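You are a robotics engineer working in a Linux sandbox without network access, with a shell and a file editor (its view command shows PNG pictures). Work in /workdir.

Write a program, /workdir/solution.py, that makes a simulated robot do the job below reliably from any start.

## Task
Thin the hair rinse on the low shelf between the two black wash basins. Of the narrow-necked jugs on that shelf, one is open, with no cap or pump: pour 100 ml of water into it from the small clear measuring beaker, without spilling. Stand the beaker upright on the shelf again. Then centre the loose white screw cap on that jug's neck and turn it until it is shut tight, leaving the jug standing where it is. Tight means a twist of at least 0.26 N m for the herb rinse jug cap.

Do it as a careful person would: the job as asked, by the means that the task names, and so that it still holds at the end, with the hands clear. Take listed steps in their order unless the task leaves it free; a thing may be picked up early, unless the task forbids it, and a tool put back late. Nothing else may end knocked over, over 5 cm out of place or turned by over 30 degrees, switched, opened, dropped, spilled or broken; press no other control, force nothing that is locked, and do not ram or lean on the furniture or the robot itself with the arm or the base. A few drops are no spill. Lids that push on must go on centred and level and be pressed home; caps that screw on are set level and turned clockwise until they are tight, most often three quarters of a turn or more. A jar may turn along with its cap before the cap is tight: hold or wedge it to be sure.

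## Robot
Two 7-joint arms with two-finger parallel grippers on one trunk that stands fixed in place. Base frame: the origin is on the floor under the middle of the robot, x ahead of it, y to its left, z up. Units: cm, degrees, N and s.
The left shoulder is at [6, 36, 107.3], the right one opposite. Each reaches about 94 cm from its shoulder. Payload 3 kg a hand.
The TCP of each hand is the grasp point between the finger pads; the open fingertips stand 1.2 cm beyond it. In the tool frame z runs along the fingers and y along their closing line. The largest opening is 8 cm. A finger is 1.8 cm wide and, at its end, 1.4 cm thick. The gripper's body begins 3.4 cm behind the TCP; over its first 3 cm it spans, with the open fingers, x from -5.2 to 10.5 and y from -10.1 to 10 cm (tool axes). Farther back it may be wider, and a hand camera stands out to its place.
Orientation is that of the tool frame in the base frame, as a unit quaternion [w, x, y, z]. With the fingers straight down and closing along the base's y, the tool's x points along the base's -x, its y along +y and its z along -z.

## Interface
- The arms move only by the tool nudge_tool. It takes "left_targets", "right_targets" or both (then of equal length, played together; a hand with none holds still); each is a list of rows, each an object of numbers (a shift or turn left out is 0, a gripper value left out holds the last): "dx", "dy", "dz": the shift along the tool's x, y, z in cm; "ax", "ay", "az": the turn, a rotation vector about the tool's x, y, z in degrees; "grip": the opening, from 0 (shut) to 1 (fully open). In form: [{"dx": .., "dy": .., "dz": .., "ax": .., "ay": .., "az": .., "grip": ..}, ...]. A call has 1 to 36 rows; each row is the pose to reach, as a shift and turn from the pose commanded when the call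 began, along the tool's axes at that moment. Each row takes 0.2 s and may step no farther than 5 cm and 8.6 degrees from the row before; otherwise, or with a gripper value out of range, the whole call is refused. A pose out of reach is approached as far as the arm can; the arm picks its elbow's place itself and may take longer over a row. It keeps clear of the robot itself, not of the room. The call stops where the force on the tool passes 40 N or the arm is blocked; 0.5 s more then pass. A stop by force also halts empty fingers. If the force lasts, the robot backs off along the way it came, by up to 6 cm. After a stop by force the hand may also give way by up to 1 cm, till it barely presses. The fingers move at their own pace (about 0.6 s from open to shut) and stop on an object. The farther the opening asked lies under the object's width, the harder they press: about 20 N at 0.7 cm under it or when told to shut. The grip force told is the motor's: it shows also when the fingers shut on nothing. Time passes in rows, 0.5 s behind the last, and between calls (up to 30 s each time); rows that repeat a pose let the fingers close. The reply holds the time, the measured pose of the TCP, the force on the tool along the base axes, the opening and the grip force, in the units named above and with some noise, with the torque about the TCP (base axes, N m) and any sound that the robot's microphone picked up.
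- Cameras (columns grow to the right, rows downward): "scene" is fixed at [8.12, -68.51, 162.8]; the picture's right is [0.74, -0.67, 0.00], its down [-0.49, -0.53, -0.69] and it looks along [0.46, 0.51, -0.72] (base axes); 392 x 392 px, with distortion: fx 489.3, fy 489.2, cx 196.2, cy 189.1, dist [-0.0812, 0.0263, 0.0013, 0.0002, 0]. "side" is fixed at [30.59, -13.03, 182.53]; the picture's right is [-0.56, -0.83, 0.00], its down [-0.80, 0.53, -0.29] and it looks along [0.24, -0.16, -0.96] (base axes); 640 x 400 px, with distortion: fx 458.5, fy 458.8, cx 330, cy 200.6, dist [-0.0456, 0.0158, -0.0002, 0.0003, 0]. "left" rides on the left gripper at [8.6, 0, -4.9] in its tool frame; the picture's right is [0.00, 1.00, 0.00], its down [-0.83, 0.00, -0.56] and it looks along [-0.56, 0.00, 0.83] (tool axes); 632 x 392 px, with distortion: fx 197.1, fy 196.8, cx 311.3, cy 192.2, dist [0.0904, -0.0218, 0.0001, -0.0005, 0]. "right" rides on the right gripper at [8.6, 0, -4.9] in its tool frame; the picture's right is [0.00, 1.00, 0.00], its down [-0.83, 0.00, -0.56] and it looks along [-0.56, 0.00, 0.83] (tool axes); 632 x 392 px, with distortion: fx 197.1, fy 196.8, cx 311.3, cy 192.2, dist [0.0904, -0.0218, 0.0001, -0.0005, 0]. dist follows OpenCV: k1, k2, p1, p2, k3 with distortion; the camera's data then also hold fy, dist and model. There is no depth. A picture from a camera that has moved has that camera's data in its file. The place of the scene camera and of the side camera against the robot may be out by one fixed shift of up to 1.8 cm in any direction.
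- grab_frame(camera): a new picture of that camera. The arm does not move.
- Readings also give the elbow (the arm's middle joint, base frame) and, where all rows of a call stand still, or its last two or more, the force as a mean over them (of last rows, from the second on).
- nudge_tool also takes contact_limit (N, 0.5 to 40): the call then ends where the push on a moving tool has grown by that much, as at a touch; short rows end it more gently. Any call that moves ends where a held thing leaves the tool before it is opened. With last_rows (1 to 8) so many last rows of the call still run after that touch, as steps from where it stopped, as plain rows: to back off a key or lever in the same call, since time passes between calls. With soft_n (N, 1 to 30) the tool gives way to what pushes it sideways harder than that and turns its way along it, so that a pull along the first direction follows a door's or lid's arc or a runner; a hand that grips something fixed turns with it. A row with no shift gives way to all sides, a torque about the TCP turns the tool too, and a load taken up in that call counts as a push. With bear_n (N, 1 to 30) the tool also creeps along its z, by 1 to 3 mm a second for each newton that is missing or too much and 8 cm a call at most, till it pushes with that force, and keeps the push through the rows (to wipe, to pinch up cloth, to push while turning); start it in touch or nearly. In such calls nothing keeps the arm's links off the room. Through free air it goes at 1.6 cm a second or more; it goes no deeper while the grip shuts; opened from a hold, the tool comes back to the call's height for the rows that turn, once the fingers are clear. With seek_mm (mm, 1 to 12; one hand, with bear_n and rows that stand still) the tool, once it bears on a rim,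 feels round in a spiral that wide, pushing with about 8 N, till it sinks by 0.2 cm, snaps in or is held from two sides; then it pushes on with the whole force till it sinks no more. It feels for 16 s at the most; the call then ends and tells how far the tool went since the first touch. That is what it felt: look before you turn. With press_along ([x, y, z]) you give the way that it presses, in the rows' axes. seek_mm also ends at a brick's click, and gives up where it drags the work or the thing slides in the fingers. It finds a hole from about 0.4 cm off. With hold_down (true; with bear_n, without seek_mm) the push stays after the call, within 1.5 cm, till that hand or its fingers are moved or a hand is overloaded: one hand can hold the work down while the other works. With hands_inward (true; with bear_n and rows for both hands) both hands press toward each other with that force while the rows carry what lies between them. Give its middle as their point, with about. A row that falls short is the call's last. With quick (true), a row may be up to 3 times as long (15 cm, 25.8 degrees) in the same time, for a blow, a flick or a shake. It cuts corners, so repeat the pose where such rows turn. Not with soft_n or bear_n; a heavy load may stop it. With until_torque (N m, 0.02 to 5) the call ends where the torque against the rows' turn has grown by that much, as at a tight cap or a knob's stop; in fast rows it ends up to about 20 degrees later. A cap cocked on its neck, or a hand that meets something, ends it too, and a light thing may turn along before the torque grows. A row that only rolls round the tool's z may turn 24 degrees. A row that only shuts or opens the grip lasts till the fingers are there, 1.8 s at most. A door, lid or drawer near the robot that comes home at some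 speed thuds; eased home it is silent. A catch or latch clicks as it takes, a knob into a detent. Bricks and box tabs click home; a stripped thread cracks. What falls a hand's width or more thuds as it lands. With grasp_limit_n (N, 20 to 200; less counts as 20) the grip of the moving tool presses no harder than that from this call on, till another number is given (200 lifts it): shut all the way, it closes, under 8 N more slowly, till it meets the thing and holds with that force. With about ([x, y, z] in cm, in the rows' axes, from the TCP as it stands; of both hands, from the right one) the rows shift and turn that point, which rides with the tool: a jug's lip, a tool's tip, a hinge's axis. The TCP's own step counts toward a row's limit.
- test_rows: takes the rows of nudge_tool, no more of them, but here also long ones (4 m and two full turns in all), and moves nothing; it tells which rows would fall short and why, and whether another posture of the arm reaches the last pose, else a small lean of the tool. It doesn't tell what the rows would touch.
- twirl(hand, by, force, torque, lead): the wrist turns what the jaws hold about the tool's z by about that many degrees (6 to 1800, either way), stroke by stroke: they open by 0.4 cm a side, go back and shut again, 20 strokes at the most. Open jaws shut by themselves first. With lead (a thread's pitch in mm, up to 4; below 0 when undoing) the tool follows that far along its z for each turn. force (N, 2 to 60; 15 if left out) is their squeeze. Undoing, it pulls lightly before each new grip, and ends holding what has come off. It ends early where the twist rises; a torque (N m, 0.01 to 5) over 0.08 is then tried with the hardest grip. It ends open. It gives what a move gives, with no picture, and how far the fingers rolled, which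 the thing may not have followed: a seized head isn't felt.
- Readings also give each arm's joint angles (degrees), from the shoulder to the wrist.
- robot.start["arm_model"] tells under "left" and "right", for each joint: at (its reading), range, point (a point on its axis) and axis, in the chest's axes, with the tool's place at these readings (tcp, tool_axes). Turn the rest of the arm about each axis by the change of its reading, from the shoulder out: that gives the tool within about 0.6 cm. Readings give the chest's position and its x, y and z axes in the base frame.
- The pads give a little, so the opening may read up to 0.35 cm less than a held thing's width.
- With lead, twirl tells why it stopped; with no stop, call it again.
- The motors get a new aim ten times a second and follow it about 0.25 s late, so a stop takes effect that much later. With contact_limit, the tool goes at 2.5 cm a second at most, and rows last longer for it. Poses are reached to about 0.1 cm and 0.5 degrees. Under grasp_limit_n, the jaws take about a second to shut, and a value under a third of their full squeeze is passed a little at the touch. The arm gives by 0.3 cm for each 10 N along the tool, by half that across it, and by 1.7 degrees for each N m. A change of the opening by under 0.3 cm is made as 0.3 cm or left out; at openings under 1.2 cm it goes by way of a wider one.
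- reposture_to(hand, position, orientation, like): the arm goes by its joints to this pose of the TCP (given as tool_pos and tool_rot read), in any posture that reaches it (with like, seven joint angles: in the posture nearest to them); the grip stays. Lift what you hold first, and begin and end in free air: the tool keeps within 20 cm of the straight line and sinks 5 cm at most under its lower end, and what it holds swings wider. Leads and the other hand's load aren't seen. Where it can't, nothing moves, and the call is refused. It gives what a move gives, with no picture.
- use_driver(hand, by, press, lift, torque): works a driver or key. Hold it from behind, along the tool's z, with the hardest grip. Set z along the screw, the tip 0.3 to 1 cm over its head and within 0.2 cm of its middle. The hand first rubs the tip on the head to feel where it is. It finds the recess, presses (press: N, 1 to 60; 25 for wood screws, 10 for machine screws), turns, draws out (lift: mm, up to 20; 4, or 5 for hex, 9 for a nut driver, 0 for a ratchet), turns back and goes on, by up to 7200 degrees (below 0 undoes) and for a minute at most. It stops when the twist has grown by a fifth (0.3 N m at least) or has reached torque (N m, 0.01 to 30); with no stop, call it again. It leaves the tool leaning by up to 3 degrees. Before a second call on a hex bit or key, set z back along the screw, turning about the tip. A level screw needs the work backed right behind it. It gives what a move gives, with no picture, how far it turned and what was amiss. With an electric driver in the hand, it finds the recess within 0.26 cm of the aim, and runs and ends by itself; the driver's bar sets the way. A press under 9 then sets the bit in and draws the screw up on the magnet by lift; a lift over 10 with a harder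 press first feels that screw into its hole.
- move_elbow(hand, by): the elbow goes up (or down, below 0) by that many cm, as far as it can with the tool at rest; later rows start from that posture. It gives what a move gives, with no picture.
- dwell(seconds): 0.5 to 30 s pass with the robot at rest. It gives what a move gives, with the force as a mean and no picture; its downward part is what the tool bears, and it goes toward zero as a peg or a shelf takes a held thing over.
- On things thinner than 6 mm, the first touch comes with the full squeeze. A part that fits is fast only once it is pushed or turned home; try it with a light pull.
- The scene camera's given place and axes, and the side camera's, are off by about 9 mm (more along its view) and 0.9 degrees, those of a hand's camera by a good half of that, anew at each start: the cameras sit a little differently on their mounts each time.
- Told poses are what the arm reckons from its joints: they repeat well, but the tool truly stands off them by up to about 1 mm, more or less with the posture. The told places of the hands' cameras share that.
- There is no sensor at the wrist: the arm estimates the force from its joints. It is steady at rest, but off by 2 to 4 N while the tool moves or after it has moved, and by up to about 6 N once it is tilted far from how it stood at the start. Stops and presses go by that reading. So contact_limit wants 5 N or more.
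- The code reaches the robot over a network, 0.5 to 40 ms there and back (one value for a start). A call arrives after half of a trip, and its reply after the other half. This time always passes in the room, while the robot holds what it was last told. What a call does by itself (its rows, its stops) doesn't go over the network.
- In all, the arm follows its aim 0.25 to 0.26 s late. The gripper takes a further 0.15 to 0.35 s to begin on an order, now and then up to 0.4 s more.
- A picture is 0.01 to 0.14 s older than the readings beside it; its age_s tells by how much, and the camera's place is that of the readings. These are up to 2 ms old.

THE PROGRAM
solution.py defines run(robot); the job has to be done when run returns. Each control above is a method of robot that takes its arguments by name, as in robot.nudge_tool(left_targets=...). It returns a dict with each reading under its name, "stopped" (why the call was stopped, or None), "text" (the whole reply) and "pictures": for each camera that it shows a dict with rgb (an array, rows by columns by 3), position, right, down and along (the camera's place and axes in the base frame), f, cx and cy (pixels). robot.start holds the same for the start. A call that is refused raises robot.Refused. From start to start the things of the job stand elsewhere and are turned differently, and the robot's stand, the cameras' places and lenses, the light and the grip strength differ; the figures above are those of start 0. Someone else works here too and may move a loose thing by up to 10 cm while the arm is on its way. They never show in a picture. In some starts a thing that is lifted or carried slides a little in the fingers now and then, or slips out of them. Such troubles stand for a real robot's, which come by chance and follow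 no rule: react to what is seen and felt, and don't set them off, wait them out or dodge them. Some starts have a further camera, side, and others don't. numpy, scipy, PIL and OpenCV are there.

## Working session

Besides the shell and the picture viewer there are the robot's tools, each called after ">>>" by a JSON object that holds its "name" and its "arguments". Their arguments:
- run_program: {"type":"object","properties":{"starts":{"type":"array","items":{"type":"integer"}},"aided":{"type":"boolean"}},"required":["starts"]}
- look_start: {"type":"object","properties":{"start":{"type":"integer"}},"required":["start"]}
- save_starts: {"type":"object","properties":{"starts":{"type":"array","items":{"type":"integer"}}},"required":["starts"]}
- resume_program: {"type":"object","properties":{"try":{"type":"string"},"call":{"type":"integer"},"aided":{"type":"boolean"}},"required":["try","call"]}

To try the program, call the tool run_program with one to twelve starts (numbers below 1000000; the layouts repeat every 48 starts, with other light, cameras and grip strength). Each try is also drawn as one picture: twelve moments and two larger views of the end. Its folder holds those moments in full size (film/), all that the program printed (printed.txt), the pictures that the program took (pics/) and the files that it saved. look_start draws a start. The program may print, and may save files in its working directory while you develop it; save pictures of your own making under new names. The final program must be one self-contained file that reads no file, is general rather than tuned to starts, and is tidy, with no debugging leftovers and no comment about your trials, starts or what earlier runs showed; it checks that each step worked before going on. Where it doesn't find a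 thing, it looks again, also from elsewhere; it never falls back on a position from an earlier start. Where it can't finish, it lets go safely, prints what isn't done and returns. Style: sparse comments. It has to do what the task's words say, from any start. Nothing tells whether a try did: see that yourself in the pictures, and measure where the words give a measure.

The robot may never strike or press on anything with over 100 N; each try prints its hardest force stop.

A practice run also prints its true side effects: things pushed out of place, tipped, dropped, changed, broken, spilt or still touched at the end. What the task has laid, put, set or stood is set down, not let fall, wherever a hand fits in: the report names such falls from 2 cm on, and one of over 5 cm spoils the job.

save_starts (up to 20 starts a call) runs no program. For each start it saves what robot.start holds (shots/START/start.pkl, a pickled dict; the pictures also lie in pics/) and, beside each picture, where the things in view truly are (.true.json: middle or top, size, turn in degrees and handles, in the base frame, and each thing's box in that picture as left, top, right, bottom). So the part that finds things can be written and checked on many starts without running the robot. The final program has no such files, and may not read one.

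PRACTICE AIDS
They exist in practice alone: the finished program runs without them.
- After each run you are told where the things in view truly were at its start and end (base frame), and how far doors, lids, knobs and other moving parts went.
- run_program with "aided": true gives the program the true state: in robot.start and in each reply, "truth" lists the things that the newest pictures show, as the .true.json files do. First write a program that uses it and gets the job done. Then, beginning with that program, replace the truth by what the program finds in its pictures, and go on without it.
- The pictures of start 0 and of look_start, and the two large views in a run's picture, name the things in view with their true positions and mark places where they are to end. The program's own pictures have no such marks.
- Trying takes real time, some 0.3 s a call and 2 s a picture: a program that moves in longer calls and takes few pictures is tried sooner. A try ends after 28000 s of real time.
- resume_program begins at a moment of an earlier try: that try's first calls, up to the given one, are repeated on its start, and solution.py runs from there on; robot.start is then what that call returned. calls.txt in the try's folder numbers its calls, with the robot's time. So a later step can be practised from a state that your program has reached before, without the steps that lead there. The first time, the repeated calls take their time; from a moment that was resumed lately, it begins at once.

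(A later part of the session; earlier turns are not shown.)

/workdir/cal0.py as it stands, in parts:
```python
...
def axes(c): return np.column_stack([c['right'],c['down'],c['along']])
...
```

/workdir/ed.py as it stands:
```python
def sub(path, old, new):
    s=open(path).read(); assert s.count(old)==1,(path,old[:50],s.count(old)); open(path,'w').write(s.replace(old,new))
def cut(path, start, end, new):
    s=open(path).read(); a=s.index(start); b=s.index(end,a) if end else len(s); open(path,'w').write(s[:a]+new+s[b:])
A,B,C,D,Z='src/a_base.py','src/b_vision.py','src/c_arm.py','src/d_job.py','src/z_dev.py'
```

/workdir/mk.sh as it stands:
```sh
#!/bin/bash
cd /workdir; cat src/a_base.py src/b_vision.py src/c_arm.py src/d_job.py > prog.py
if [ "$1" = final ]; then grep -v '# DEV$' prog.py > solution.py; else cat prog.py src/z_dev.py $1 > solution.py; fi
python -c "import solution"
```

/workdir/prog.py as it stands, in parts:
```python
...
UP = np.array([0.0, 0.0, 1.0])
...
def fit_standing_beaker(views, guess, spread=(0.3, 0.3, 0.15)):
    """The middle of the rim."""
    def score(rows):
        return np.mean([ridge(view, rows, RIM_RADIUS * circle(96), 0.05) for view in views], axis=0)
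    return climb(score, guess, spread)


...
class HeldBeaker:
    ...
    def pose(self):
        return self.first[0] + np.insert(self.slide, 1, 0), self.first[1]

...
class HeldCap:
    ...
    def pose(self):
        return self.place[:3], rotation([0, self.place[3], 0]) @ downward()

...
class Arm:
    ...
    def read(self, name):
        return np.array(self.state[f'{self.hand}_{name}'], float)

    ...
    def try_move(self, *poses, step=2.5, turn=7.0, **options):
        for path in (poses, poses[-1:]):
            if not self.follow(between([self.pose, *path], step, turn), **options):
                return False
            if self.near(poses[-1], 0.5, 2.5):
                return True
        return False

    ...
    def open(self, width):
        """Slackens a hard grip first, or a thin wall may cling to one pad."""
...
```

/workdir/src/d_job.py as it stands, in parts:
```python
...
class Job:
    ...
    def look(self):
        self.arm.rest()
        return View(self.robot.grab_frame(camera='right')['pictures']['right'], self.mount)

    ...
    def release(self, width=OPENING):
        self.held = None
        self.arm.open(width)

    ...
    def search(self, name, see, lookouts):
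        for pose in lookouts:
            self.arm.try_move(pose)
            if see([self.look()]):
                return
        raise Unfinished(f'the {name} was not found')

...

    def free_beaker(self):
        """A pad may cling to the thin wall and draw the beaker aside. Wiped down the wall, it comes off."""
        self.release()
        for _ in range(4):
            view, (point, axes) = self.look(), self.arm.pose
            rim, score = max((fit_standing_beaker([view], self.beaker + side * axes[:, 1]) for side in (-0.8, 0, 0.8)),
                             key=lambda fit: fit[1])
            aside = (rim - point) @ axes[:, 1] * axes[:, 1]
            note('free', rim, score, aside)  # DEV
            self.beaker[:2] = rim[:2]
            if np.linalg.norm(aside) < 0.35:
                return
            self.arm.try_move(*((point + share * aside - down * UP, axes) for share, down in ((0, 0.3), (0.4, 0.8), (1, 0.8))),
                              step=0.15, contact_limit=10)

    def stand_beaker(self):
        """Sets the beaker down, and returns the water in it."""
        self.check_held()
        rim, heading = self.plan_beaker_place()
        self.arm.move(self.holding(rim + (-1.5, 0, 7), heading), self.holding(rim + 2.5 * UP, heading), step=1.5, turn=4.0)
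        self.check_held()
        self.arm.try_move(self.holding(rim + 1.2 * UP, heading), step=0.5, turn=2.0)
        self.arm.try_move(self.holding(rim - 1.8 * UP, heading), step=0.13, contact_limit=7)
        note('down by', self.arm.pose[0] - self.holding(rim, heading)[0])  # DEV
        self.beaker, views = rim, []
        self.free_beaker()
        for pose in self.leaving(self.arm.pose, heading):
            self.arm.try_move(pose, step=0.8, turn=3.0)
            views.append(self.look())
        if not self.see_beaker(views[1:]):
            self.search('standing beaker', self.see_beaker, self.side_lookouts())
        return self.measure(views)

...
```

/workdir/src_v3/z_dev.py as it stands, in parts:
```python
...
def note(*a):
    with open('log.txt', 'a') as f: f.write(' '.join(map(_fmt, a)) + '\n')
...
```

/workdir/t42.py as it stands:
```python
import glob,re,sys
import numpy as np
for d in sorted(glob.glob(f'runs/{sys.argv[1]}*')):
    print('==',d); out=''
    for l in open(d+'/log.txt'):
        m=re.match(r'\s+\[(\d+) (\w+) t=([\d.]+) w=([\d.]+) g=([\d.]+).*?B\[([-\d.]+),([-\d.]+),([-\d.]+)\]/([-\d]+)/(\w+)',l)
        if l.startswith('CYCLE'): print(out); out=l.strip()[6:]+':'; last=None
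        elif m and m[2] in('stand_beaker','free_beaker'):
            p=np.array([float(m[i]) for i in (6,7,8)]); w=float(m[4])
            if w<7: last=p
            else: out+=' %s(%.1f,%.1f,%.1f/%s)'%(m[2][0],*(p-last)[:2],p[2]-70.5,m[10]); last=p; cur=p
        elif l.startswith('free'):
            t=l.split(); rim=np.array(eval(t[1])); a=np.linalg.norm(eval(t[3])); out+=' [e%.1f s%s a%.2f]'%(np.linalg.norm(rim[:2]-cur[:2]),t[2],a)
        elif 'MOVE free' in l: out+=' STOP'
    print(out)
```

>>> {"name": "run_program", "arguments": {"starts": [114,96,90,126,23,133], "aided": true}}

```text
start 114: the program ran to its end; ended at 718 s after 523 calls; force stops 0; side effects: none; picture: runs/062_start114/film.png
truly, at the start (base frame, cm): measuring beaker middle [59.5, -20.2, 70.5], turned -126.0 degrees; herb rinse jug middle [72.4, -30.8, 78.9], turned -94.0 degrees; shampoo shelf top [68.0, -27.0, 65.5], turned -90.0 degrees; shampoo pump middle [75.2, -6.2, 100.0], slid to -0.0 (shut 0.0, open 1.8); yellow scrub sponge middle [80.5, -27.8, 124.8]; left bowl tap knob middle [72.5, 12.2, 93.0], turned to 0.0 degrees (shut 0.0, open 90.0); detangler jug cap middle [72.5, -18.8, 91.7], turned -98.0 degrees
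truly, at the end (base frame, cm): measuring beaker middle [57.5, -13.4, 70.5], turned -90.0 degrees; herb rinse jug middle [72.4, -30.8, 78.9], turned -94.0 degrees; shampoo shelf top [68.0, -27.0, 65.5], turned -90.0 degrees; drain hair strainer middle [57.3, -3.7, 67.2], turned -90.0 degrees; herb rinse jug cap middle [58.0, -29.0, 66.4], turned -90.0 degrees; detangler jug middle [72.4, -18.9, 78.9], turned -98.0 degrees; detangler jug cap middle [72.5, -18.8, 91.7], turned -98.0 degrees; shampoo pump jug middle [76.8, -5.0, 81.1], turned -52.0 degrees; shampoo pump middle [75.2, -6.2, 100.0], slid to -0.0 (shut 0.0, open 1.8); frosted mixing jar middle [58.8, -46.5, 76.5], turned -90.0 degrees; blue shampoo jug middle [72.4, -42.5, 78.9], turned -94.0 degrees; left bowl tap knob middle [72.5, 12.2, 93.0], turned to 0.0 degrees (shut 0.0, open 90.0); blue shampoo jug cap middle [72.5, -42.4, 91.7], turned -94.0 degrees; left spray head middle [57.3, 23.1, 68.8], turned -90.0 degrees
truly, parts that move: shampoo pump slides from 0 (shut) to 18 (open) mm: -0 at the start, -0 to -0 on the way, -0 at the end; left bowl tap knob turns from 0 (shut) to 90 (open) degrees: 0 at the start, 0 to 0 on the way, 0 at the end

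start 96: the program ran to its end; ended at 706 s after 507 calls; force stops 0; side effects: none; picture: runs/062_start96/film.png
truly, at the start (base frame, cm): measuring beaker middle [51.5, -20.0, 70.5], turned -178.0 degrees; herb rinse jug middle [66.6, -30.8, 78.9], turned -94.0 degrees; shampoo shelf top [63.0, -27.0, 65.5], turned -90.0 degrees; shampoo pump middle [69.4, -6.2, 100.0], slid to -0.0 (shut 0.0, open 1.8); left bowl tap knob middle [67.5, 12.2, 93.0], turned to 0.0 degrees (shut 0.0, open 90.0); detangler jug cap middle [66.7, -18.8, 91.7], turned -98.0 degrees; yellow scrub sponge middle [75.5, -27.8, 124.8]; blue shampoo jug cap middle [66.7, -42.4, 91.7], turned -94.0 degrees
truly, at the end (base frame, cm): measuring beaker middle [52.3, -12.8, 70.5], turned -156.0 degrees; herb rinse jug middle [66.6, -30.8, 78.9], turned -94.0 degrees; shampoo shelf top [63.0, -27.0, 65.5], turned -90.0 degrees; drain hair strainer middle [51.5, -3.7, 67.2], turned -90.0 degrees; detangler jug middle [66.6, -18.9, 78.9], turned -98.0 degrees; herb rinse jug cap middle [53.0, -29.0, 66.4], turned -90.0 degrees; detangler jug cap middle [66.7, -18.8, 91.7], turned -98.0 degrees; shampoo pump jug middle [71.0, -5.0, 81.1], turned -52.0 degrees; shampoo pump middle [69.4, -6.2, 100.0], slid to -0.0 (shut 0.0, open 1.8); frosted mixing jar middle [53.0, -46.5, 76.5], turned -90.0 degrees; left bowl tap knob middle [67.5, 12.2, 93.0], turned to 0.0 degrees (shut 0.0, open 90.0); blue shampoo jug middle [66.6, -42.5, 78.9], turned -94.0 degrees; left spray head middle [52.3, 23.1, 68.8], turned -90.0 degrees; blue shampoo jug cap middle [66.7, -42.4, 91.7], turned -94.0 degrees
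truly, parts that move: shampoo pump slides from 0 (shut) to 18 (open) mm: -0 at the start, -0 to -0 on the way, -0 at the end; left bowl tap knob turns from 0 (shut) to 90 (open) degrees: 0 at the start, 0 to 0 on the way, 0 at the end

start 90: the program ran to its end; ended at 749 s after 552 calls; force stops 0; side effects: none; picture: runs/062_start90/film.png
truly, at the start (base frame, cm): measuring beaker middle [58.6, -21.0, 70.5], turned 67.0 degrees; herb rinse jug middle [72.4, -30.8, 78.9], turned -94.0 degrees; shampoo shelf top [68.0, -27.0, 65.5], turned -90.0 degrees; shampoo pump middle [75.2, -6.2, 100.0], slid to -0.0 (shut 0.0, open 1.8); yellow scrub sponge middle [80.5, -27.8, 124.8]; left bowl tap knob middle [72.5, 12.2, 93.0], turned to 0.0 degrees (shut 0.0, open 90.0); blue shampoo jug cap middle [72.5, -42.4, 91.7], turned -94.0 degrees; detangler jug cap middle [72.5, -18.8, 91.7], turned -98.0 degrees
truly, at the end (base frame, cm): measuring beaker middle [57.8, -11.9, 70.5], turned 133.0 degrees; herb rinse jug middle [72.4, -30.8, 78.9], turned -94.0 degrees; shampoo shelf top [68.0, -27.0, 65.5], turned -90.0 degrees; drain hair strainer middle [57.3, -3.7, 67.2], turned -90.0 degrees; detangler jug middle [72.4, -18.9, 78.9], turned -98.0 degrees; herb rinse jug cap middle [58.0, -29.0, 66.4], turned -90.0 degrees; shampoo pump jug middle [76.8, -4.9, 81.1], turned -52.0 degrees; detangler jug cap middle [72.5, -18.8, 91.7], turned -98.0 degrees; shampoo pump middle [75.2, -6.2, 100.0], slid to -0.0 (shut 0.0, open 1.8); left bowl tap knob middle [72.5, 12.2, 93.0], turned to 0.0 degrees (shut 0.0, open 90.0); frosted mixing jar middle [58.8, -46.5, 76.5], turned -90.0 degrees; blue shampoo jug middle [72.4, -42.5,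 78.9], turned -94.0 degrees; left spray head middle [57.3, 23.1, 68.8], turned -90.0 degrees; blue shampoo jug cap middle [72.5, -42.4, 91.7], turned -94.0 degrees
truly, parts that move: shampoo pump slides from 0 (shut) to 18 (open) mm: -0 at the start, -0 to -0 on the way, -0 at the end; left bowl tap knob turns from 0 (shut) to 90 (open) degrees: 0 at the start, 0 to 0 on the way, 0 at the end

start 126: the program ran to its end; ended at 684 s after 493 calls; force stops 0; side effects: none; picture: runs/062_start126/film.png
truly, at the start (base frame, cm): measuring beaker middle [56.8, -14.1, 70.5], turned 12.0 degrees; herb rinse jug middle [72.4, -30.8, 78.9], turned -94.0 degrees; shampoo shelf top [68.0, -27.0, 65.5], turned -90.0 degrees; shampoo pump middle [75.2, -6.2, 100.0], slid to -0.0 (shut 0.0, open 1.8); left bowl tap knob middle [72.5, 12.2, 93.0], turned to 0.0 degrees (shut 0.0, open 90.0); detangler jug cap middle [72.5, -18.8, 91.7], turned -98.0 degrees; yellow scrub sponge middle [80.5, -27.8, 124.8]; blue shampoo jug cap middle [72.5, -42.4, 91.7], turned -94.0 degrees
truly, at the end (base frame, cm): measuring beaker middle [57.0, -12.2, 70.5], turned 67.0 degrees; herb rinse jug middle [72.4, -30.8, 78.9], turned -94.0 degrees; shampoo shelf top [68.0, -27.0, 65.5], turned -90.0 degrees; detangler jug cap middle [72.5, -18.8, 91.7], turned -98.0 degrees; blue shampoo jug cap middle [72.5, -42.4, 91.7], turned -94.0 degrees; shampoo pump middle [75.2, -6.2, 100.0], slid to -0.0 (shut 0.0, open 1.8); detangler jug middle [72.4, -18.9, 78.9], turned -98.0 degrees; herb rinse jug cap middle [58.0, -29.0, 66.4], turned -90.0 degrees; frosted mixing jar middle [58.8, -46.5, 76.5], turned -90.0 degrees; blue shampoo jug middle [72.4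, -42.5, 78.9], turned -94.0 degrees; shampoo pump jug middle [76.8, -5.0, 81.1], turned -52.0 degrees; drain hair strainer middle [57.3, -3.7, 67.2], turned -90.0 degrees; yellow scrub sponge middle [80.5, -27.8, 124.8]; left bowl tap knob middle [72.5, 12.2, 93.0], turned to 0.0 degrees (shut 0.0, open 90.0)
truly, parts that move: shampoo pump slides from 0 (shut) to 18 (open) mm: -0 at the start, -0 to -0 on the way, -0 at the end; left bowl tap knob turns from 0 (shut) to 90 (open) degrees: 0 at the start, 0 to 0 on the way, 0 at the end
slipped

start 23: the program ran to its end; ended at 693 s after 494 calls; force stops 0; side effects: none; picture: runs/062_start23/film.png
truly, at the start (base frame, cm): measuring beaker middle [62.1, -21.3, 70.5], turned 112.0 degrees; herb rinse jug middle [76.0, -30.8, 78.9], turned -94.0 degrees; shampoo shelf top [73.0, -27.0, 65.5], turned -90.0 degrees; blue shampoo jug cap middle [76.1, -42.4, 91.7], turned -94.0 degrees; shampoo pump middle [78.8, -6.2, 100.0], slid to -0.0 (shut 0.0, open 1.8); left bowl tap knob middle [77.5, 12.2, 93.0], turned to 0.0 degrees (shut 0.0, open 90.0); frosted mixing jar middle [62.4, -46.5, 76.5], turned -90.0 degrees
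truly, at the end (base frame, cm): measuring beaker middle [61.7, -12.6, 70.5], turned 131.0 degrees; herb rinse jug middle [76.0, -30.8, 78.9], turned -94.0 degrees; shampoo shelf top [73.0, -27.0, 65.5], turned -90.0 degrees; drain hair strainer middle [60.9, -3.7, 67.2], turned -90.0 degrees; detangler jug middle [76.0, -18.9, 78.9], turned -98.0 degrees; herb rinse jug cap middle [63.0, -29.0, 66.4], turned -90.0 degrees; detangler jug cap middle [76.1, -18.8, 91.7], turned -98.0 degrees; shampoo pump jug middle [80.4, -4.9, 81.1], turned -52.0 degrees; shampoo pump middle [78.8, -6.2, 100.0], slid to -0.0 (shut 0.0, open 1.8); frosted mixing jar middle [62.4, -46.5, 76.5], turned -90.0 degrees; left bowl tap knob middle [77.5, 12.2, 93.0], turned to 0.0 degrees (shut 0.0, open 90.0); blue shampoo jug middle [76.0, -42.5, 78.9], turned -94.0 degrees; left spray head middle [62.3, 23.1, 68.8], turned -90.0 degrees; blue shampoo jug cap middle [76.1, -42.4, 91.7], turned -94.0 degrees
truly, parts that move: shampoo pump slides from 0 (shut) to 18 (open) mm: -0 at the start, -0 to -0 on the way, -0 at the end; left bowl tap knob turns from 0 (shut) to 90 (open) degrees: 0 at the start, 0 to 0 on the way, 0 at the end

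start 133: the program ran to its end; ended at 686 s after 497 calls; force stops 0; side effects: none; picture: runs/062_start133/film.png
truly, at the start (base frame, cm): measuring beaker middle [52.7, -12.7, 70.5], turned 156.0 degrees; herb rinse jug middle [67.4, -29.7, 78.9], turned -94.0 degrees; shampoo shelf top [63.0, -27.0, 65.5], turned -90.0 degrees; shampoo pump middle [70.2, -5.1, 100.0], slid to -0.0 (shut 0.0, open 1.8); left bowl tap knob middle [67.5, 12.2, 93.0], turned to 0.0 degrees (shut 0.0, open 90.0); yellow scrub sponge middle [75.5, -27.8, 124.8]; detangler jug cap middle [67.5, -17.7, 91.7], turned -98.0 degrees; blue shampoo jug cap middle [67.5, -41.3, 91.7], turned -94.0 degrees
truly, at the end (base frame, cm): measuring beaker middle [53.1, -16.6, 70.5], turned 39.0 degrees; herb rinse jug middle [67.4, -29.7, 78.9], turned -94.0 degrees; shampoo shelf top [63.0, -27.0, 65.5], turned -90.0 degrees; drain hair strainer middle [52.3, -2.6, 67.2], turned -90.0 degrees; herb rinse jug cap middle [53.0, -29.0, 66.4], turned -90.0 degrees; detangler jug middle [67.4, -17.8, 78.9], turned -98.0 degrees; detangler jug cap middle [67.5, -17.7, 91.7], turned -98.0 degrees; shampoo pump jug middle [71.8, -3.8, 81.1], turned -52.0 degrees; frosted mixing jar middle [53.8, -45.4, 76.5], turned -90.0 degrees; shampoo pump middle [70.2, -5.1, 100.0], slid to -0.0 (shut 0.0, open 1.8); blue shampoo jug middle [67.4, -41.4, 78.9], turned -94.0 degrees; blue shampoo jug cap middle [67.5, -41.3, 91.7], turned -94.0 degrees; left bowl tap knob middle [67.5, 12.2, 93.0], turned to 0.0 degrees (shut 0.0, open 90.0); left spray head middle [52.3, 23.1, 68.8], turned -90.0 degrees
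truly, parts that move: shampoo pump slides from 0 (shut) to 18 (open) mm: -0 at the start, -0 to -0 on the way, -0 at the end; left bowl tap knob turns from 0 (shut) to 90 (open) degrees: 0 at the start, 0 to 0 on the way, 0 at the end
```

```bash
cd /workdir; python t42.py 062 > t42.txt; grep -c "f(" t42.txt; echo "with wipes:"; grep -E "==|\] (STOP )?f\(" t42.txt | cut -c1-260; echo "moved while leaving:"; grep -E " s\(-?[0-9]\.[1-9]| s\(-?[1-9]| s\([-0-9.]*,-?0\.[1-9]" t42.txt | cut -c1-260; echo; grep -o "a[0-9.]*\]" t42.txt | tr -d 'a]' | sort -n | tr '\n' ' '; echo; grep -o " s[0-9.]* a" t42.txt | tr -d ' sa' | sort -n | head -5 | tr '\n' ' '
```

```text
101
with wipes:
== runs/062_start114
 f(-0.1,0.8,0.0/0) [e0.0 s0.93 a0.70] f(0.0,0.0,0.0/0) [e0.0 s0.89 a0.06] s(0.0,0.0,0.0/0) s(0.0,0.0,0.0/0)
1 22.48 -3 6.43: f(0.5,-0.7,0.0/0) [e0.1 s0.76 a0.80] f(0.0,0.0,0.0/0) [e0.1 s0.75 a0.03] s(0.0,0.0,0.0/0) s(0.0,0.0,0.0/0)
7 20.66 8 6.43: f(0.3,-0.7,0.0/0) [e0.1 s0.73 a0.80] f(0.0,0.0,0.0/0) [e0.1 s0.78 a0.02] s(0.0,0.0,0.0/0) s(0.0,0.0,0.0/0)
15 13.75 -12 6.40: f(-0.5,-0.7,0.0/0) [e0.1 s0.80 a0.76] f(0.0,0.0,0.0/0) [e0.1 s0.74 a0.04] s(0.0,0.0,0.0/0) s(0.0,0.0,0.0/0)
== runs/062_start126
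 f(0.1,0.8,0.0/0) [e0.1 s0.86 a0.73] f(0.0,0.0,0.0/0) [e0.1 s0.87 a0.00] s(0.0,0.0,0.0/0) s(0.0,0.0,0.0/0)
3 23.36 -9 6.43: f(-0.1,0.8,0.1/3) [e0.2 s0.59 a0.71] STOP f(0.0,0.3,0.0/0) [e0.1 s0.89 a0.75] f(0.0,0.0,0.0/0) [e0.1 s0.85 a0.01] s(0.0,0.0,0.0/0) s(0.0,0.0,0.0/0)
== runs/062_start133
0 24.10 -12 6.43: f(0.1,0.8,0.0/0) [e0.1 s0.85 a0.69] f(0.0,0.0,0.0/0) [e0.1 s0.87 a0.09] s(0.0,0.0,0.0/0) s(0.0,0.0,0.0/0)
== runs/062_start23
== runs/062_start90
0 15.44 1 6.40: f(0.0,0.7,0.0/0) [e0.0 s0.78 a0.85] STOP f(0.0,0.0,0.0/0) [e0.0 s0.78 a0.67] STOP f(0.0,0.0,0.0/0) [e0.0 s0.78 a0.74] STOP f(0.0,0.0,0.0/0) [e0.0 s0.79 a0.85] STOP s(-0.5,-0.3,0.0/0) s(0.0,0.0,0.0/0)
6 15.66 -6 6.42: f(0.1,0.8,0.2/4) [e0.3 s0.78 a0.73] f(0.1,0.3,0.0/0) [e0.1 s0.96 a0.58] f(0.0,0.0,0.0/0) [e0.1 s0.93 a0.06] s(0.0,0.0,0.0/0) s(0.0,0.0,0.0/0)
9 14.00 9 6.39: f(0.1,-0.7,0.0/0) [e0.0 s0.81 a0.59] f(0.0,0.0,0.0/0) [e0.1 s0.80 a0.00] s(0.0,0.0,0.0/0) s(0.0,0.0,0.0/0)
10 13.28 12 6.39: f(-0.2,0.9,0.0/0) [e0.1 s0.83 a0.86] STOP f(0.0,-0.1,0.0/0) [e0.1 s0.82 a0.88] STOP f(0.0,0.0,0.0/1) [e0.1 s0.81 a0.85] STOP f(0.0,0.0,0.0/0) [e0.0 s0.84 a0.85] STOP s(0.0,0.0,0.0/0) s(0.0,0.0,0.0/0)
11 22.33 1 6.38: f(0.2,-0.5,0.1/1) [e0.1 s0.93 a0.70] f(0.0,-0.1,0.0/0) [e0.1 s0.91 a0.20] s(0.0,0.0,0.0/0) s(0.0,0.0,0.0/0)
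13 16.89 -3 6.42: f(0.1,-0.3,0.0/0) [e0.0 s0.89 a0.52] f(0.0,0.0,0.0/0) [e0.0 s0.94 a0.01] s(0.0,0.0,0.0/0) s(0.0,0.0,0.0/0)
15 24.77 -3 6.38: f(-0.2,0.8,0.0/1) [e0.1 s0.84 a0.75] STOP f(0.1,0.0,0.0/0) [e0.1 s0.85 a0.75] f(0.0,0.0,0.0/0) [e0.1 s0.80 a0.08] s(0.0,0.0,0.0/0) s(0.0,0.0,0.0/0)
== runs/062_start96
3 27.36 -1 6.37: f(-0.3,0.7,0.0/0) [e0.1 s0.83 a0.72] f(0.0,0.1,0.0/0) [e0.0 s0.88 a0.10] s(0.0,0.0,0.0/0) s(0.0,0.0,0.0/0)
4 13.27 10 6.44: f(0.0,0.7,0.0/0) [e0.1 s0.83 a0.72] f(0.0,0.0,0.0/0) [e0.1 s0.89 a0.06] s(0.0,0.0,0.0/0) s(0.0,0.0,0.0/0)
6 21.11 1 6.44: f(0.1,-0.6,0.0/0) [e0.1 s0.86 a0.69] f(0.0,0.0,0.0/0) [e0.1 s0.83 a0.03] s(0.0,0.0,0.0/0) s(0.0,0.0,0.0/0)
moved while leaving:
0 15.44 1 6.40: f(0.0,0.7,0.0/0) [e0.0 s0.78 a0.85] STOP f(0.0,0.0,0.0/0) [e0.0 s0.78 a0.67] STOP f(0.0,0.0,0.0/0) [e0.0 s0.78 a0.74] STOP f(0.0,0.0,0.0/0) [e0.0 s0.79 a0.85] STOP s(-0.5,-0.3,0.0/0) s(0.0,0.0,0.0/0)

0.00 0.00 0.00 0.00 0.00 0.00 0.00 0.00 0.00 0.00 0.00 0.00 0.00 0.00 0.00 0.01 0.01 0.01 0.01 0.01 0.01 0.01 0.01 0.01 0.01 0.01 0.01 0.01 0.01 0.01 0.01 0.01 0.01 0.01 0.02 0.02 0.02 0.02 0.02 0.02 0.02 0.02 0.02 0.02 0.02 0.02 0.02 0.03 0.03 0.03 0.03 0.03 0.03 0.03 0.03 0.03 0.03 0.03 0.04 0.04 0.04 0.04 0.04 0.04 0.04 0.04 0.04 0.04 0.04 0.05 0.05 0.05 0.05 0.05 0.06 0.06 0.06 0.06 0.06 0.06 0.06 0.07 0.07 0.07 0.07 0.07 0.08 0.08 0.08 0.08 0.08 0.09 0.09 0.10 0.10 0.10 0.18 0.20 0.24 0.52 0.58 0.59 0.67 0.69 0.69 0.70 0.70 0.71 0.72 0.72 0.73 0.73 0.74 0.75 0.75 0.75 0.76 0.80 0.80 0.85 0.85 0.85 0.85 0.86 0.88 
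0.59 0.73 0.74 0.74 0.74 
```

```bash
cd /workdir && python - <<'E'
import re
L=open('runs/062_start90/log.txt').read().split('\n')
N=open('runs/062_start90/nudges.txt').read().split('\n')
for cyc in (0,10,15):
    i=[k for k,l in enumerate(L) if l.startswith(f'CYCLE {cyc} ')][0]
    j=([k for k,l in enumerate(L) if l.startswith(f'CYCLE {cyc+1} ')] or [len(L)])[0]
    ts=[]
    for l in L[i:j]:
        if 'stand_beaker t' in l or 'free_beaker t' in l:
            print(re.sub(r' q=\S*| J\[.*','',l)); ts.append(float(re.search(r't=([\d.]+)',l)[1]))
        elif l.startswith(('track','down','place')): print(l)
    for n in N:
        if n and ts[1]<float(n.split()[0])<ts[-1]: print('    ',re.sub(r'follow<_dev_follow|grip=None|\(right hand\).*','',n)[:170])
E
```

```text
  [19 stand_beaker t=98.9 w=6.18 g=40.6 B[58.0,-23.5,92.2]/55/11
track [1.74,0.00] 0.77
place 1.92 [-14.50,18.00,-16.85] 10
  [20 stand_beaker t=105.7 w=6.18 g=40.9 B[58.0,-12.6,73.0]/95/1
track [1.68,0.08] 0.87
down by [0.05,-0.07,-0.04]
  [21 free_beaker t=113.4 w=8.0 g=0.0 B[58.0,-11.9,70.5]/98/0
  [22 free_beaker t=116.7 w=8.0 g=0.0 B[58.0,-11.9,70.5]/98/0
  [23 free_beaker t=119.2 w=8.0 g=0.0 B[58.0,-11.9,70.5]/98/0
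  [24 free_beaker t=121.6 w=8.0 g=0.1 B[58.0,-11.9,70.5]/98/0
  [25 stand_beaker t=125.2 w=8.0 g=0.0 B[57.5,-12.2,70.5]/110/0
  [26 stand_beaker t=128.8 w=8.0 g=0.0 B[57.5,-12.2,70.5]/110/0
     106.9  n=3  p=[57.59, -12.65, 71.83] w=6.18 g=40.7 F=[-1.9, -1.2, -2.3] M=[0.34, 0.22, 0.48] []
     110.0  n=24  p=[57.64, -12.79, 70.59] w=6.18 g=40.2 F=[-0.7, -1.0, 2.3] M=[0.3, 0.4, 0.32] ["stopped in row 13 
     111.1 shut<open n=3 grip=0.0 p=[57.64, -12.8, 70.59] w=6.2 g=21.2 F=[-1.0, -0.7, 2.6] M=[0.32, 0.41, 0.33] []
     112.4 open<release n=3 grip=1.0 p=[57.64, -12.79, 70.59] w=8.0 g=0.1 F=[-0.9, -0.9, 2.6] M=[0.33, 0.4, 0.33] []
     115.7  n=11  p=[57.64, -12.61, 70.16] w=8.0 g=0.1 F=[-1.2, 0.4, 1.5] M=[0.32, 0.29, 0.22] ["stopped in row 8 
     118.2  n=9  p=[57.66, -12.7, 70.17] w=8.0 g=0.1 F=[-0.1, 0.1, 2.1] M=[0.37, 0.32, 0.28] ["stopped in row 3 
     120.6  n=9  p=[57.65, -12.8, 70.16] w=8.0 g=0.0 F=[-2.2, -0.6, 3.5] M=[0.31, 0.37, 0.38] ["stopped in row 3 
     123.1  n=11  p=[57.63, -12.82, 70.14] w=8.0 g=0.1 F=[-3.7, 1.5, 6.3] M=[0.33, 0.65, 0.22] ["stopped in row 3 
     124.2  n=3  p=[55.51, -13.44, 70.22] w=8.0 g=0.1 F=[-1.0, -0.8, -0.7] M=[0.46, 0.16, 0.33] []
     127.7  n=10  p=[52.71, -13.65, 77.08] w=8.0 g=0.1 F=[-0.7, -0.9, -1.1] M=[0.43, 0.14, 0.3] []
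  [85 stand_beaker t=511.5 w=6.25 g=35.3 B[57.8,-23.3,91.7]/90/12
track [1.32,-0.08] 0.79
place 2.15 [-14.50,18.00,-16.85] 10
  [86 stand_beaker t=518.1 w=6.2 g=33.8 B[58.1,-12.7,73.3]/131/0
track [1.74,0.00] 0.83
down by [0.08,0.04,0.12]
  [87 free_beaker t=526.0 w=8.0 g=0.1 B[57.9,-11.8,70.5]/131/0
  [88 free_beaker t=528.5 w=8.0 g=0.0 B[57.9,-11.9,70.5]/132/0
  [89 free_beaker t=531.0 w=8.0 g=0.1 B[57.9,-11.9,70.5]/131/1
  [90 free_beaker t=533.6 w=8.0 g=0.1 B[57.9,-11.9,70.5]/131/0
  [91 stand_beaker t=537.7 w=8.0 g=0.1 B[57.9,-11.9,70.5]/131/0
  [92 stand_beaker t=541.3 w=8.0 g=0.0 B[57.9,-11.9,70.5]/131/0
     519.5  n=4  p=[57.78, -12.69, 71.79] w=6.19 g=33.8 F=[-0.8, -1.2, -0.9] M=[0.33, 0.22, 0.43] []
     522.4  n=23  p=[57.78, -12.73, 70.74] w=6.19 g=33.2 F=[-0.9, -0.1, 2.9] M=[0.22, 0.46, 0.26] ["stopped in row 12 
     523.5 shut<open n=3 grip=0.0 p=[57.73, -12.76, 70.76] w=6.21 g=21.1 F=[-0.6, -0.1, 2.1] M=[0.31, 0.42, 0.31] []
     525.0 open<release n=3 grip=1.0 p=[57.73, -12.76, 70.76] w=8.0 g=0.1 F=[-1.8, 1.1, 1.7] M=[0.36, 0.44, 0.16] []
     527.5  n=11  p=[57.75, -12.77, 70.71] w=8.0 g=0.0 F=[0.1, 0.2, 3.2] M=[0.34, 0.38, 0.29] ["stopped in row 3 
     530.0  n=11  p=[57.69, -12.85, 70.67] w=8.0 g=0.0 F=[-1.2, 1.6, 5.8] M=[0.27, 0.59, 0.13] ["stopped in row 4 
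     532.6  n=11  p=[57.74, -12.83, 70.58] w=8.0 g=0.0 F=[-0.2, 0.6, 1.6] M=[0.48, 0.36, 0.22] ["stopped in row 4 
     535.6  n=11  p=[57.72, -12.68, 70.14] w=8.0 g=0.2 F=[-1.0, -2.0, 3.2] M=[0.27, 0.44, 0.34] ["stopped in row 6 
     536.7  n=3  p=[55.6, -13.08, 70.38] w=8.0 g=0.0 F=[1.2, -0.4, 1.1] M=[0.38, 0.27, 0.33] []
     540.3  n=10  p=[52.72, -13.56, 77.1] w=8.0 g=0.0 F=[-0.4, 0.4, 0.9] M=[0.32, 0.25, 0.15] []
  [120 stand_beaker t=722.1 w=6.33 g=38.2 B[57.5,-23.0,90.6]/105/11
track [0.00,-0.16] 0.76
place 2.79 [-14.50,18.00,-16.85] 0
  [121 stand_beaker t=728.7 w=6.3 g=37.8 B[57.9,-12.7,73.1]/137/1
track [0.06,-0.24] 1.00
down by [0.05,-0.02,0.02]
  [122 free_beaker t=736.5 w=8.0 g=0.2 B[57.7,-11.9,70.5]/132/1
  [123 free_beaker t=739.2 w=8.0 g=0.1 B[57.8,-11.9,70.5]/133/0
  [124 free_beaker t=742.8 w=8.0 g=0.1 B[57.8,-11.9,70.5]/133/0
  [125 stand_beaker t=745.1 w=8.0 g=0.1 B[57.8,-11.9,70.5]/133/0
  [126 stand_beaker t=748.7 w=8.0 g=0.0 B[57.8,-11.9,70.5]/133/0
     729.9  n=3  p=[57.93, -12.72, 73.51] w=6.3 g=37.4 F=[-2.4, -0.7, 0.4] M=[0.46, 0.4, 0.38] []
     733.0  n=24  p=[57.99, -12.67, 72.32] w=6.3 g=37.5 F=[0.0, 0.9, -0.1] M=[0.39, 0.2, 0.28] ["stopped in row 13 
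     734.1 shut<open n=3 grip=0.0 p=[57.93, -12.65, 72.32] w=6.31 g=20.5 F=[-0.1, -0.3, 0.2] M=[0.38, 0.21, 0.29] []
     735.5 open<release n=3 grip=1.0 p=[57.92, -12.65, 72.31] w=8.0 g=0.0 F=[-1.7, 0.2, -0.1] M=[0.3, 0.34, 0.23] []
     738.2  n=9  p=[57.98, -12.69, 72.22] w=8.0 g=0.1 F=[-1.3, 0.0, -0.5] M=[0.5, 0.09, 0.19] ["stopped in row 5 
     741.7  n=9  p=[57.88, -12.01, 71.38] w=8.0 g=0.0 F=[-0.5, -1.6, -0.3] M=[0.42, 0.02, 0.39] []
     744.1  n=3  p=[55.74, -11.91, 71.69] w=8.0 g=0.1 F=[1.1, 2.2, -1.1] M=[0.41, 0.01, 0.01] []
     747.7  n=10  p=[52.88, -11.97, 78.42] w=8.0 g=0.1 F=[-0.8, 0.7, -1.3] M=[0.4, 0.0, 0.11] []
```

```bash
cd /workdir && python - <<'E'
from ed import *
cut(D,'    def free_beaker(self):','    def stand_beaker(self):','''    def free_beaker(self):
        """A pad may cling to the thin wall and draw the beaker aside. Wiped down the wall, it comes off."""
        self.release()
        for _ in range(4):
            view, (point, axes) = self.look(), self.arm.pose
            fits = [fit_standing_beaker([view], self.beaker + side * axes[:, 1]) for side in (-0.8, 0, 0.8)]
            self.beaker[:2] = max(fits, key=lambda fit: fit[1])[0][:2]
            aside = (self.beaker - point) @ axes[:, 1] * axes[:, 1]
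            note('free', self.beaker, max(fit[1] for fit in fits), aside)  # DEV
            if np.linalg.norm(aside) < 0.35:
                return
            self.arm.try_move((point - 0.3 * UP, axes), (point + 0.4 * aside - 0.8 * UP, axes), step=0.1, contact_limit=18)
            self.arm.try_move((np.r_[(point + aside)[:2], self.arm.pose[0][2]], axes), step=0.15, contact_limit=18)

''')
E
./mk.sh x_cyc.py
```

```text
(no output)
```

>>> {"name": "run_program", "arguments": {"starts": [90,114,126,13,130,122], "aided": true}}

```text
start 90: the program ran to its end; ended at 745 s after 545 calls; force stops 0; side effects: none; picture: runs/063_start90/film.png
truly, at the start (base frame, cm): measuring beaker middle [58.6, -21.0, 70.5], turned 67.0 degrees; herb rinse jug middle [72.4, -30.8, 78.9], turned -94.0 degrees; shampoo shelf top [68.0, -27.0, 65.5], turned -90.0 degrees; shampoo pump middle [75.2, -6.2, 100.0], slid to -0.0 (shut 0.0, open 1.8); yellow scrub sponge middle [80.5, -27.8, 124.8]; left bowl tap knob middle [72.5, 12.2, 93.0], turned to 0.0 degrees (shut 0.0, open 90.0); blue shampoo jug cap middle [72.5, -42.4, 91.7], turned -94.0 degrees; detangler jug cap middle [72.5, -18.8, 91.7], turned -98.0 degrees
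truly, at the end (base frame, cm): measuring beaker middle [57.9, -11.9, 70.5], turned 100.0 degrees; herb rinse jug middle [72.4, -30.8, 78.9], turned -94.0 degrees; shampoo shelf top [68.0, -27.0, 65.5], turned -90.0 degrees; drain hair strainer middle [57.3, -3.7, 67.2], turned -90.0 degrees; detangler jug middle [72.4, -18.9, 78.9], turned -98.0 degrees; herb rinse jug cap middle [58.0, -29.0, 66.4], turned -90.0 degrees; shampoo pump jug middle [76.8, -4.9, 81.1], turned -52.0 degrees; detangler jug cap middle [72.5, -18.8, 91.7], turned -98.0 degrees; shampoo pump middle [75.2, -6.2, 100.0], slid to -0.0 (shut 0.0, open 1.8); left bowl tap knob middle [72.5, 12.2, 93.0], turned to 0.0 degrees (shut 0.0, open 90.0); frosted mixing jar middle [58.8, -46.5, 76.5], turned -90.0 degrees; left spray head middle [57.3, 23.1, 68.8], turned -90.0 degrees; blue shampoo jug middle [72.4, -42.5, 78.9], turned -94.0 degrees; blue shampoo jug cap middle [72.5, -42.4, 91.7], turned -94.0 degrees
truly, parts that move: shampoo pump slides from 0 (shut) to 18 (open) mm: -0 at the start, -0 to -0 on the way, -0 at the end; left bowl tap knob turns from 0 (shut) to 90 (open) degrees: 0 at the start, 0 to 0 on the way, 0 at the end

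start 114: the program ran to its end; ended at 685 s after 502 calls; force stops 0; side effects: spilled 5 ml or g; something was spilt; picture: runs/063_start114/film.png
truly, at the start (base frame, cm): measuring beaker middle [59.5, -20.2, 70.5], turned -126.0 degrees; herb rinse jug middle [72.4, -30.8, 78.9], turned -94.0 degrees; shampoo shelf top [68.0, -27.0, 65.5], turned -90.0 degrees; shampoo pump middle [75.2, -6.2, 100.0], slid to -0.0 (shut 0.0, open 1.8); yellow scrub sponge middle [80.5, -27.8, 124.8]; left bowl tap knob middle [72.5, 12.2, 93.0], turned to 0.0 degrees (shut 0.0, open 90.0); detangler jug cap middle [72.5, -18.8, 91.7], turned -98.0 degrees
truly, at the end (base frame, cm): measuring beaker middle [58.0, -12.9, 70.5], turned -82.0 degrees; herb rinse jug middle [72.4, -30.8, 78.9], turned -94.0 degrees; shampoo shelf top [68.0, -27.0, 65.5], turned -90.0 degrees; drain hair strainer middle [57.3, -3.7, 67.2], turned -90.0 degrees; detangler jug middle [72.4, -18.9, 78.9], turned -98.0 degrees; herb rinse jug cap middle [58.0, -29.0, 66.4], turned -90.0 degrees; detangler jug cap middle [72.5, -18.8, 91.7], turned -98.0 degrees; shampoo pump jug middle [76.8, -5.0, 81.1], turned -52.0 degrees; shampoo pump middle [75.2, -6.2, 100.0], slid to -0.0 (shut 0.0, open 1.8); frosted mixing jar middle [58.8, -46.5, 76.5], turned -90.0 degrees; left bowl tap knob middle [72.5, 12.2, 93.0], turned to 0.0 degrees (shut 0.0, open 90.0); blue shampoo jug middle [72.4, -42.5, 78.9], turned -94.0 degrees; left spray head middle [57.3, 23.1, 68.8], turned -90.0 degrees; blue shampoo jug cap middle [72.5, -42.4, 91.7], turned -94.0 degrees
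truly, parts that move: shampoo pump slides from 0 (shut) to 18 (open) mm: -0 at the start, -0 to -0 on the way, -0 at the end; left bowl tap knob turns from 0 (shut) to 90 (open) degrees: 0 at the start, 0 to 0 on the way, 0 at the end
slipped

start 126: the program ran to its end; ended at 644 s after 466 calls; force stops 0; side effects: spilled 9 ml or g; something was spilt; picture: runs/063_start126/film.png
truly, at the start (base frame, cm): measuring beaker middle [56.8, -14.1, 70.5], turned 12.0 degrees; herb rinse jug middle [72.4, -30.8, 78.9], turned -94.0 degrees; shampoo shelf top [68.0, -27.0, 65.5], turned -90.0 degrees; shampoo pump middle [75.2, -6.2, 100.0], slid to -0.0 (shut 0.0, open 1.8); left bowl tap knob middle [72.5, 12.2, 93.0], turned to 0.0 degrees (shut 0.0, open 90.0); detangler jug cap middle [72.5, -18.8, 91.7], turned -98.0 degrees; yellow scrub sponge middle [80.5, -27.8, 124.8]; blue shampoo jug cap middle [72.5, -42.4, 91.7], turned -94.0 degrees
truly, at the end (base frame, cm): measuring beaker middle [58.0, -12.8, 70.5], turned 0.0 degrees; herb rinse jug middle [72.4, -30.8, 78.9], turned -94.0 degrees; shampoo shelf top [68.0, -27.0, 65.5], turned -90.0 degrees; drain hair strainer middle [57.3, -3.7, 67.2], turned -90.0 degrees; detangler jug middle [72.4, -18.9, 78.9], turned -98.0 degrees; herb rinse jug cap middle [58.0, -29.0, 66.4], turned -90.0 degrees; detangler jug cap middle [72.5, -18.8, 91.7], turned -98.0 degrees; shampoo pump jug middle [76.8, -5.0, 81.1], turned -52.0 degrees; shampoo pump middle [75.2, -6.2, 100.0], slid to -0.0 (shut 0.0, open 1.8); left bowl tap knob middle [72.5, 12.2, 93.0], turned to 0.0 degrees (shut 0.0, open 90.0); frosted mixing jar middle [58.8, -46.5, 76.5], turned -90.0 degrees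; blue shampoo jug middle [72.4, -42.5, 78.9], turned -94.0 degrees; blue shampoo jug cap middle [72.5, -42.4, 91.7], turned -94.0 degrees; left spray head middle [57.3, 23.1, 68.8], turned -90.0 degrees
truly, parts that move: shampoo pump slides from 0 (shut) to 18 (open) mm: -0 at the start, -0 to -0 on the way, -0 at the end; left bowl tap knob turns from 0 (shut) to 90 (open) degrees: 0 at the start, 0 to 0 on the way, 0 at the end
slipped
slipped
slipped

start 13: the program ran to its end; ended at 717 s after 527 calls; force stops 0; side effects: none; picture: runs/063_start13/film.png
truly, at the start (base frame, cm): measuring beaker middle [57.3, -12.4, 70.5], turned 92.0 degrees; herb rinse jug middle [72.4, -30.8, 78.9], turned -94.0 degrees; shampoo shelf top [68.0, -27.0, 65.5], turned -90.0 degrees; shampoo pump middle [75.2, -6.2, 100.0], slid to -0.0 (shut 0.0, open 1.8); left bowl tap knob middle [72.5, 12.2, 93.0], turned to 0.0 degrees (shut 0.0, open 90.0); detangler jug cap middle [72.5, -18.8, 91.7], turned -98.0 degrees; yellow scrub sponge middle [80.5, -27.8, 124.8]; shampoo pump jug middle [76.8, -4.9, 81.1], turned -52.0 degrees; blue shampoo jug cap middle [72.5, -42.4, 91.7], turned -94.0 degrees
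truly, at the end (base frame, cm): measuring beaker middle [58.1, -12.7, 70.5], turned 122.0 degrees; herb rinse jug middle [72.4, -30.8, 78.9], turned -94.0 degrees; shampoo shelf top [68.0, -27.0, 65.5], turned -90.0 degrees; drain hair strainer middle [57.3, -3.7, 67.2], turned -90.0 degrees; detangler jug middle [72.4, -18.9, 78.9], turned -98.0 degrees; herb rinse jug cap middle [58.0, -29.0, 66.4], turned -90.0 degrees; detangler jug cap middle [72.5, -18.8, 91.7], turned -98.0 degrees; shampoo pump jug middle [76.8, -4.9, 81.1], turned -52.0 degrees; shampoo pump middle [75.2, -6.2, 100.0], slid to -0.0 (shut 0.0, open 1.8); left bowl tap knob middle [72.5, 12.2, 93.0], turned to 0.0 degrees (shut 0.0, open 90.0); frosted mixing jar middle [58.8, -46.5, 76.5], turned -90.0 degrees; blue shampoo jug middle [72.4, -42.5, 78.9], turned -94.0 degrees; left spray head middle [57.3, 23.1, 68.8], turned -90.0 degrees; blue shampoo jug cap middle [72.5, -42.4, 91.7], turned -94.0 degrees
truly, parts that move: shampoo pump slides from 0 (shut) to 18 (open) mm: -0 at the start, -0 to -0 on the way, -0 at the end; left bowl tap knob turns from 0 (shut) to 90 (open) degrees: 0 at the start, 0 to 0 on the way, 0 at the end

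start 130: the program crashed; ended at 62 s after 49 calls; force stops 0; side effects: none; picture: runs/063_start130/film.png
truly, at the start (base frame, cm): measuring beaker middle [57.9, -19.6, 70.5], turned -115.0 degrees; herb rinse jug middle [72.4, -30.8, 78.9], turned -94.0 degrees; shampoo shelf top [68.0, -27.0, 65.5], turned -90.0 degrees; shampoo pump middle [75.2, -6.2, 100.0], slid to -0.0 (shut 0.0, open 1.8)
truly, at the end (base frame, cm): measuring beaker middle [57.1, -16.3, 70.5], turned -112.0 degrees; herb rinse jug middle [72.4, -30.8, 78.9], turned -94.0 degrees; shampoo shelf top [68.0, -27.0, 65.5], turned -90.0 degrees; drain hair strainer middle [57.3, -3.7, 67.2], turned -90.0 degrees; detangler jug middle [72.4, -18.9, 78.9], turned -98.0 degrees; herb rinse jug cap middle [58.0, -29.0, 66.4], turned -90.0 degrees; detangler jug cap middle [72.5, -18.8, 91.7], turned -98.0 degrees; shampoo pump jug middle [76.8, -5.0, 81.1], turned -52.0 degrees; shampoo pump middle [75.2, -6.2, 100.0], slid to -0.0 (shut 0.0, open 1.8); blue shampoo jug middle [72.4, -42.5, 78.9], turned -94.0 degrees; frosted mixing jar middle [58.8, -46.5, 76.5], turned -90.0 degrees; left bowl tap knob middle [72.5, 12.2, 93.0], turned to 0.0 degrees (shut 0.0, open 90.0); blue shampoo jug cap middle [72.5, -42.4, 91.7], turned -94.0 degrees; left spray head middle [57.3, 23.1, 68.8], turned -90.0 degrees
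truly, parts that move: shampoo pump slides from 0 (shut) to 18 (open) mm: -0 at the start, -0 to -0 on the way, -0 at the end; left bowl tap knob turns from 0 (shut) to 90 (open) degrees: 0 at the start, 0 to 0 on the way, 0 at the end
Traceback (most recent call last):
  File "solution.py", line 1069, in run
    job.stand_beaker()
    ~~~~~~~~~~~~~~~~^^
  File "solution.py", line 789, in stand_beaker
    self.arm.move(self.holding(rim + (-1.5, 0, 7), heading), self.holding(rim + 2.5 * UP, heading), step=1.5, turn=4.0)
    ~~~~~~~~~~~~~^^^^^^^^^^^^^^^^^^^^^^^^^^^^^^^^^^^^^^^^^^^^^^^^^^^^^^^^^^^^^^^^^^^^^^^^^^^^^^^^^^^^^^^^^^^^^^^^^^^^^^
  File "solution.py", line 412, in move
    if not self.try_move(*poses, **options):
           ~~~~~~~~~~~~~^^^^^^^^^^^^^^^^^^^
  File "solution.py", line 405, in try_move
    if not self.follow(between([self.pose, *path], step, turn), **options):
           ~~~~~~~~~~~^^^^^^^^^^^^^^^^^^^^^^^^^^^^^^^^^^^^^^^^^^^^^^^^^^^^
  File "solution.py", line 1038, in _dev_follow
    ok = _follow(self, poses, **options)
  File "solution.py", line 398, in follow
    self.nudge(self.rows(part), **options)
    ~~~~~~~~~~^^^^^^^^^^^^^^^^^^^^^^^^^^^^
  File "solution.py", line 1046, in _dev_nudge
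    _nudge(self, rows, **options)
    ~~~~~~^^^^^^^^^^^^^^^^^^^^^^^
  File "solution.py", line 389, in nudge
    raise Slipped('what was held slipped out of the fingers')
<run_path>.Slipped: what was held slipped out of the fingers

start 122: the program ran to its end; ended at 687 s after 500 calls; force stops 0; side effects: spilled 4 ml or g; something was spilt; picture: runs/063_start122/film.png
truly, at the start (base frame, cm): measuring beaker middle [63.2, -14.9, 70.5], turned 116.0 degrees; herb rinse jug middle [77.4, -30.8, 78.9], turned -94.0 degrees; shampoo shelf top [73.0, -27.0, 65.5], turned -90.0 degrees; shampoo pump middle [80.2, -6.2, 100.0], slid to -0.0 (shut 0.0, open 1.8); blue shampoo jug cap middle [77.5, -42.4, 91.7], turned -94.0 degrees; yellow scrub sponge middle [85.5, -27.8, 124.8]; left bowl tap knob middle [77.5, 12.2, 93.0], turned to 0.0 degrees (shut 0.0, open 90.0); detangler jug cap middle [77.5, -18.8, 91.7], turned -98.0 degrees
truly, at the end (base frame, cm): measuring beaker middle [62.9, -12.8, 70.5], turned 122.0 degrees; herb rinse jug middle [77.4, -30.8, 78.9], turned -94.0 degrees; shampoo shelf top [73.0, -27.0, 65.5], turned -90.0 degrees; drain hair strainer middle [62.3, -3.7, 67.2], turned -90.0 degrees; detangler jug middle [77.4, -18.9, 78.9], turned -98.0 degrees; herb rinse jug cap middle [63.0, -29.0, 66.4], turned -90.0 degrees; detangler jug cap middle [77.5, -18.8, 91.7], turned -98.0 degrees; shampoo pump jug middle [81.8, -4.9, 81.1], turned -52.0 degrees; shampoo pump middle [80.2, -6.2, 100.0], slid to -0.0 (shut 0.0, open 1.8); left bowl tap knob middle [77.5, 12.2, 93.0], turned to 0.0 degrees (shut 0.0, open 90.0); frosted mixing jar middle [63.8, -46.5, 76.5], turned -90.0 degrees; blue shampoo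 jug middle [77.4, -42.5, 78.9], turned -94.0 degrees; blue shampoo jug cap middle [77.5, -42.4, 91.7], turned -94.0 degrees; left spray head middle [62.3, 23.1, 68.8], turned -90.0 degrees
truly, parts that move: shampoo pump slides from 0 (shut) to 18 (open) mm: -0 at the start, -0 to -0 on the way, -0 at the end; left bowl tap knob turns from 0 (shut) to 90 (open) degrees: 0 at the start, 0 to 0 on the way, 0 at the end
slipped
slipped
slipped
```

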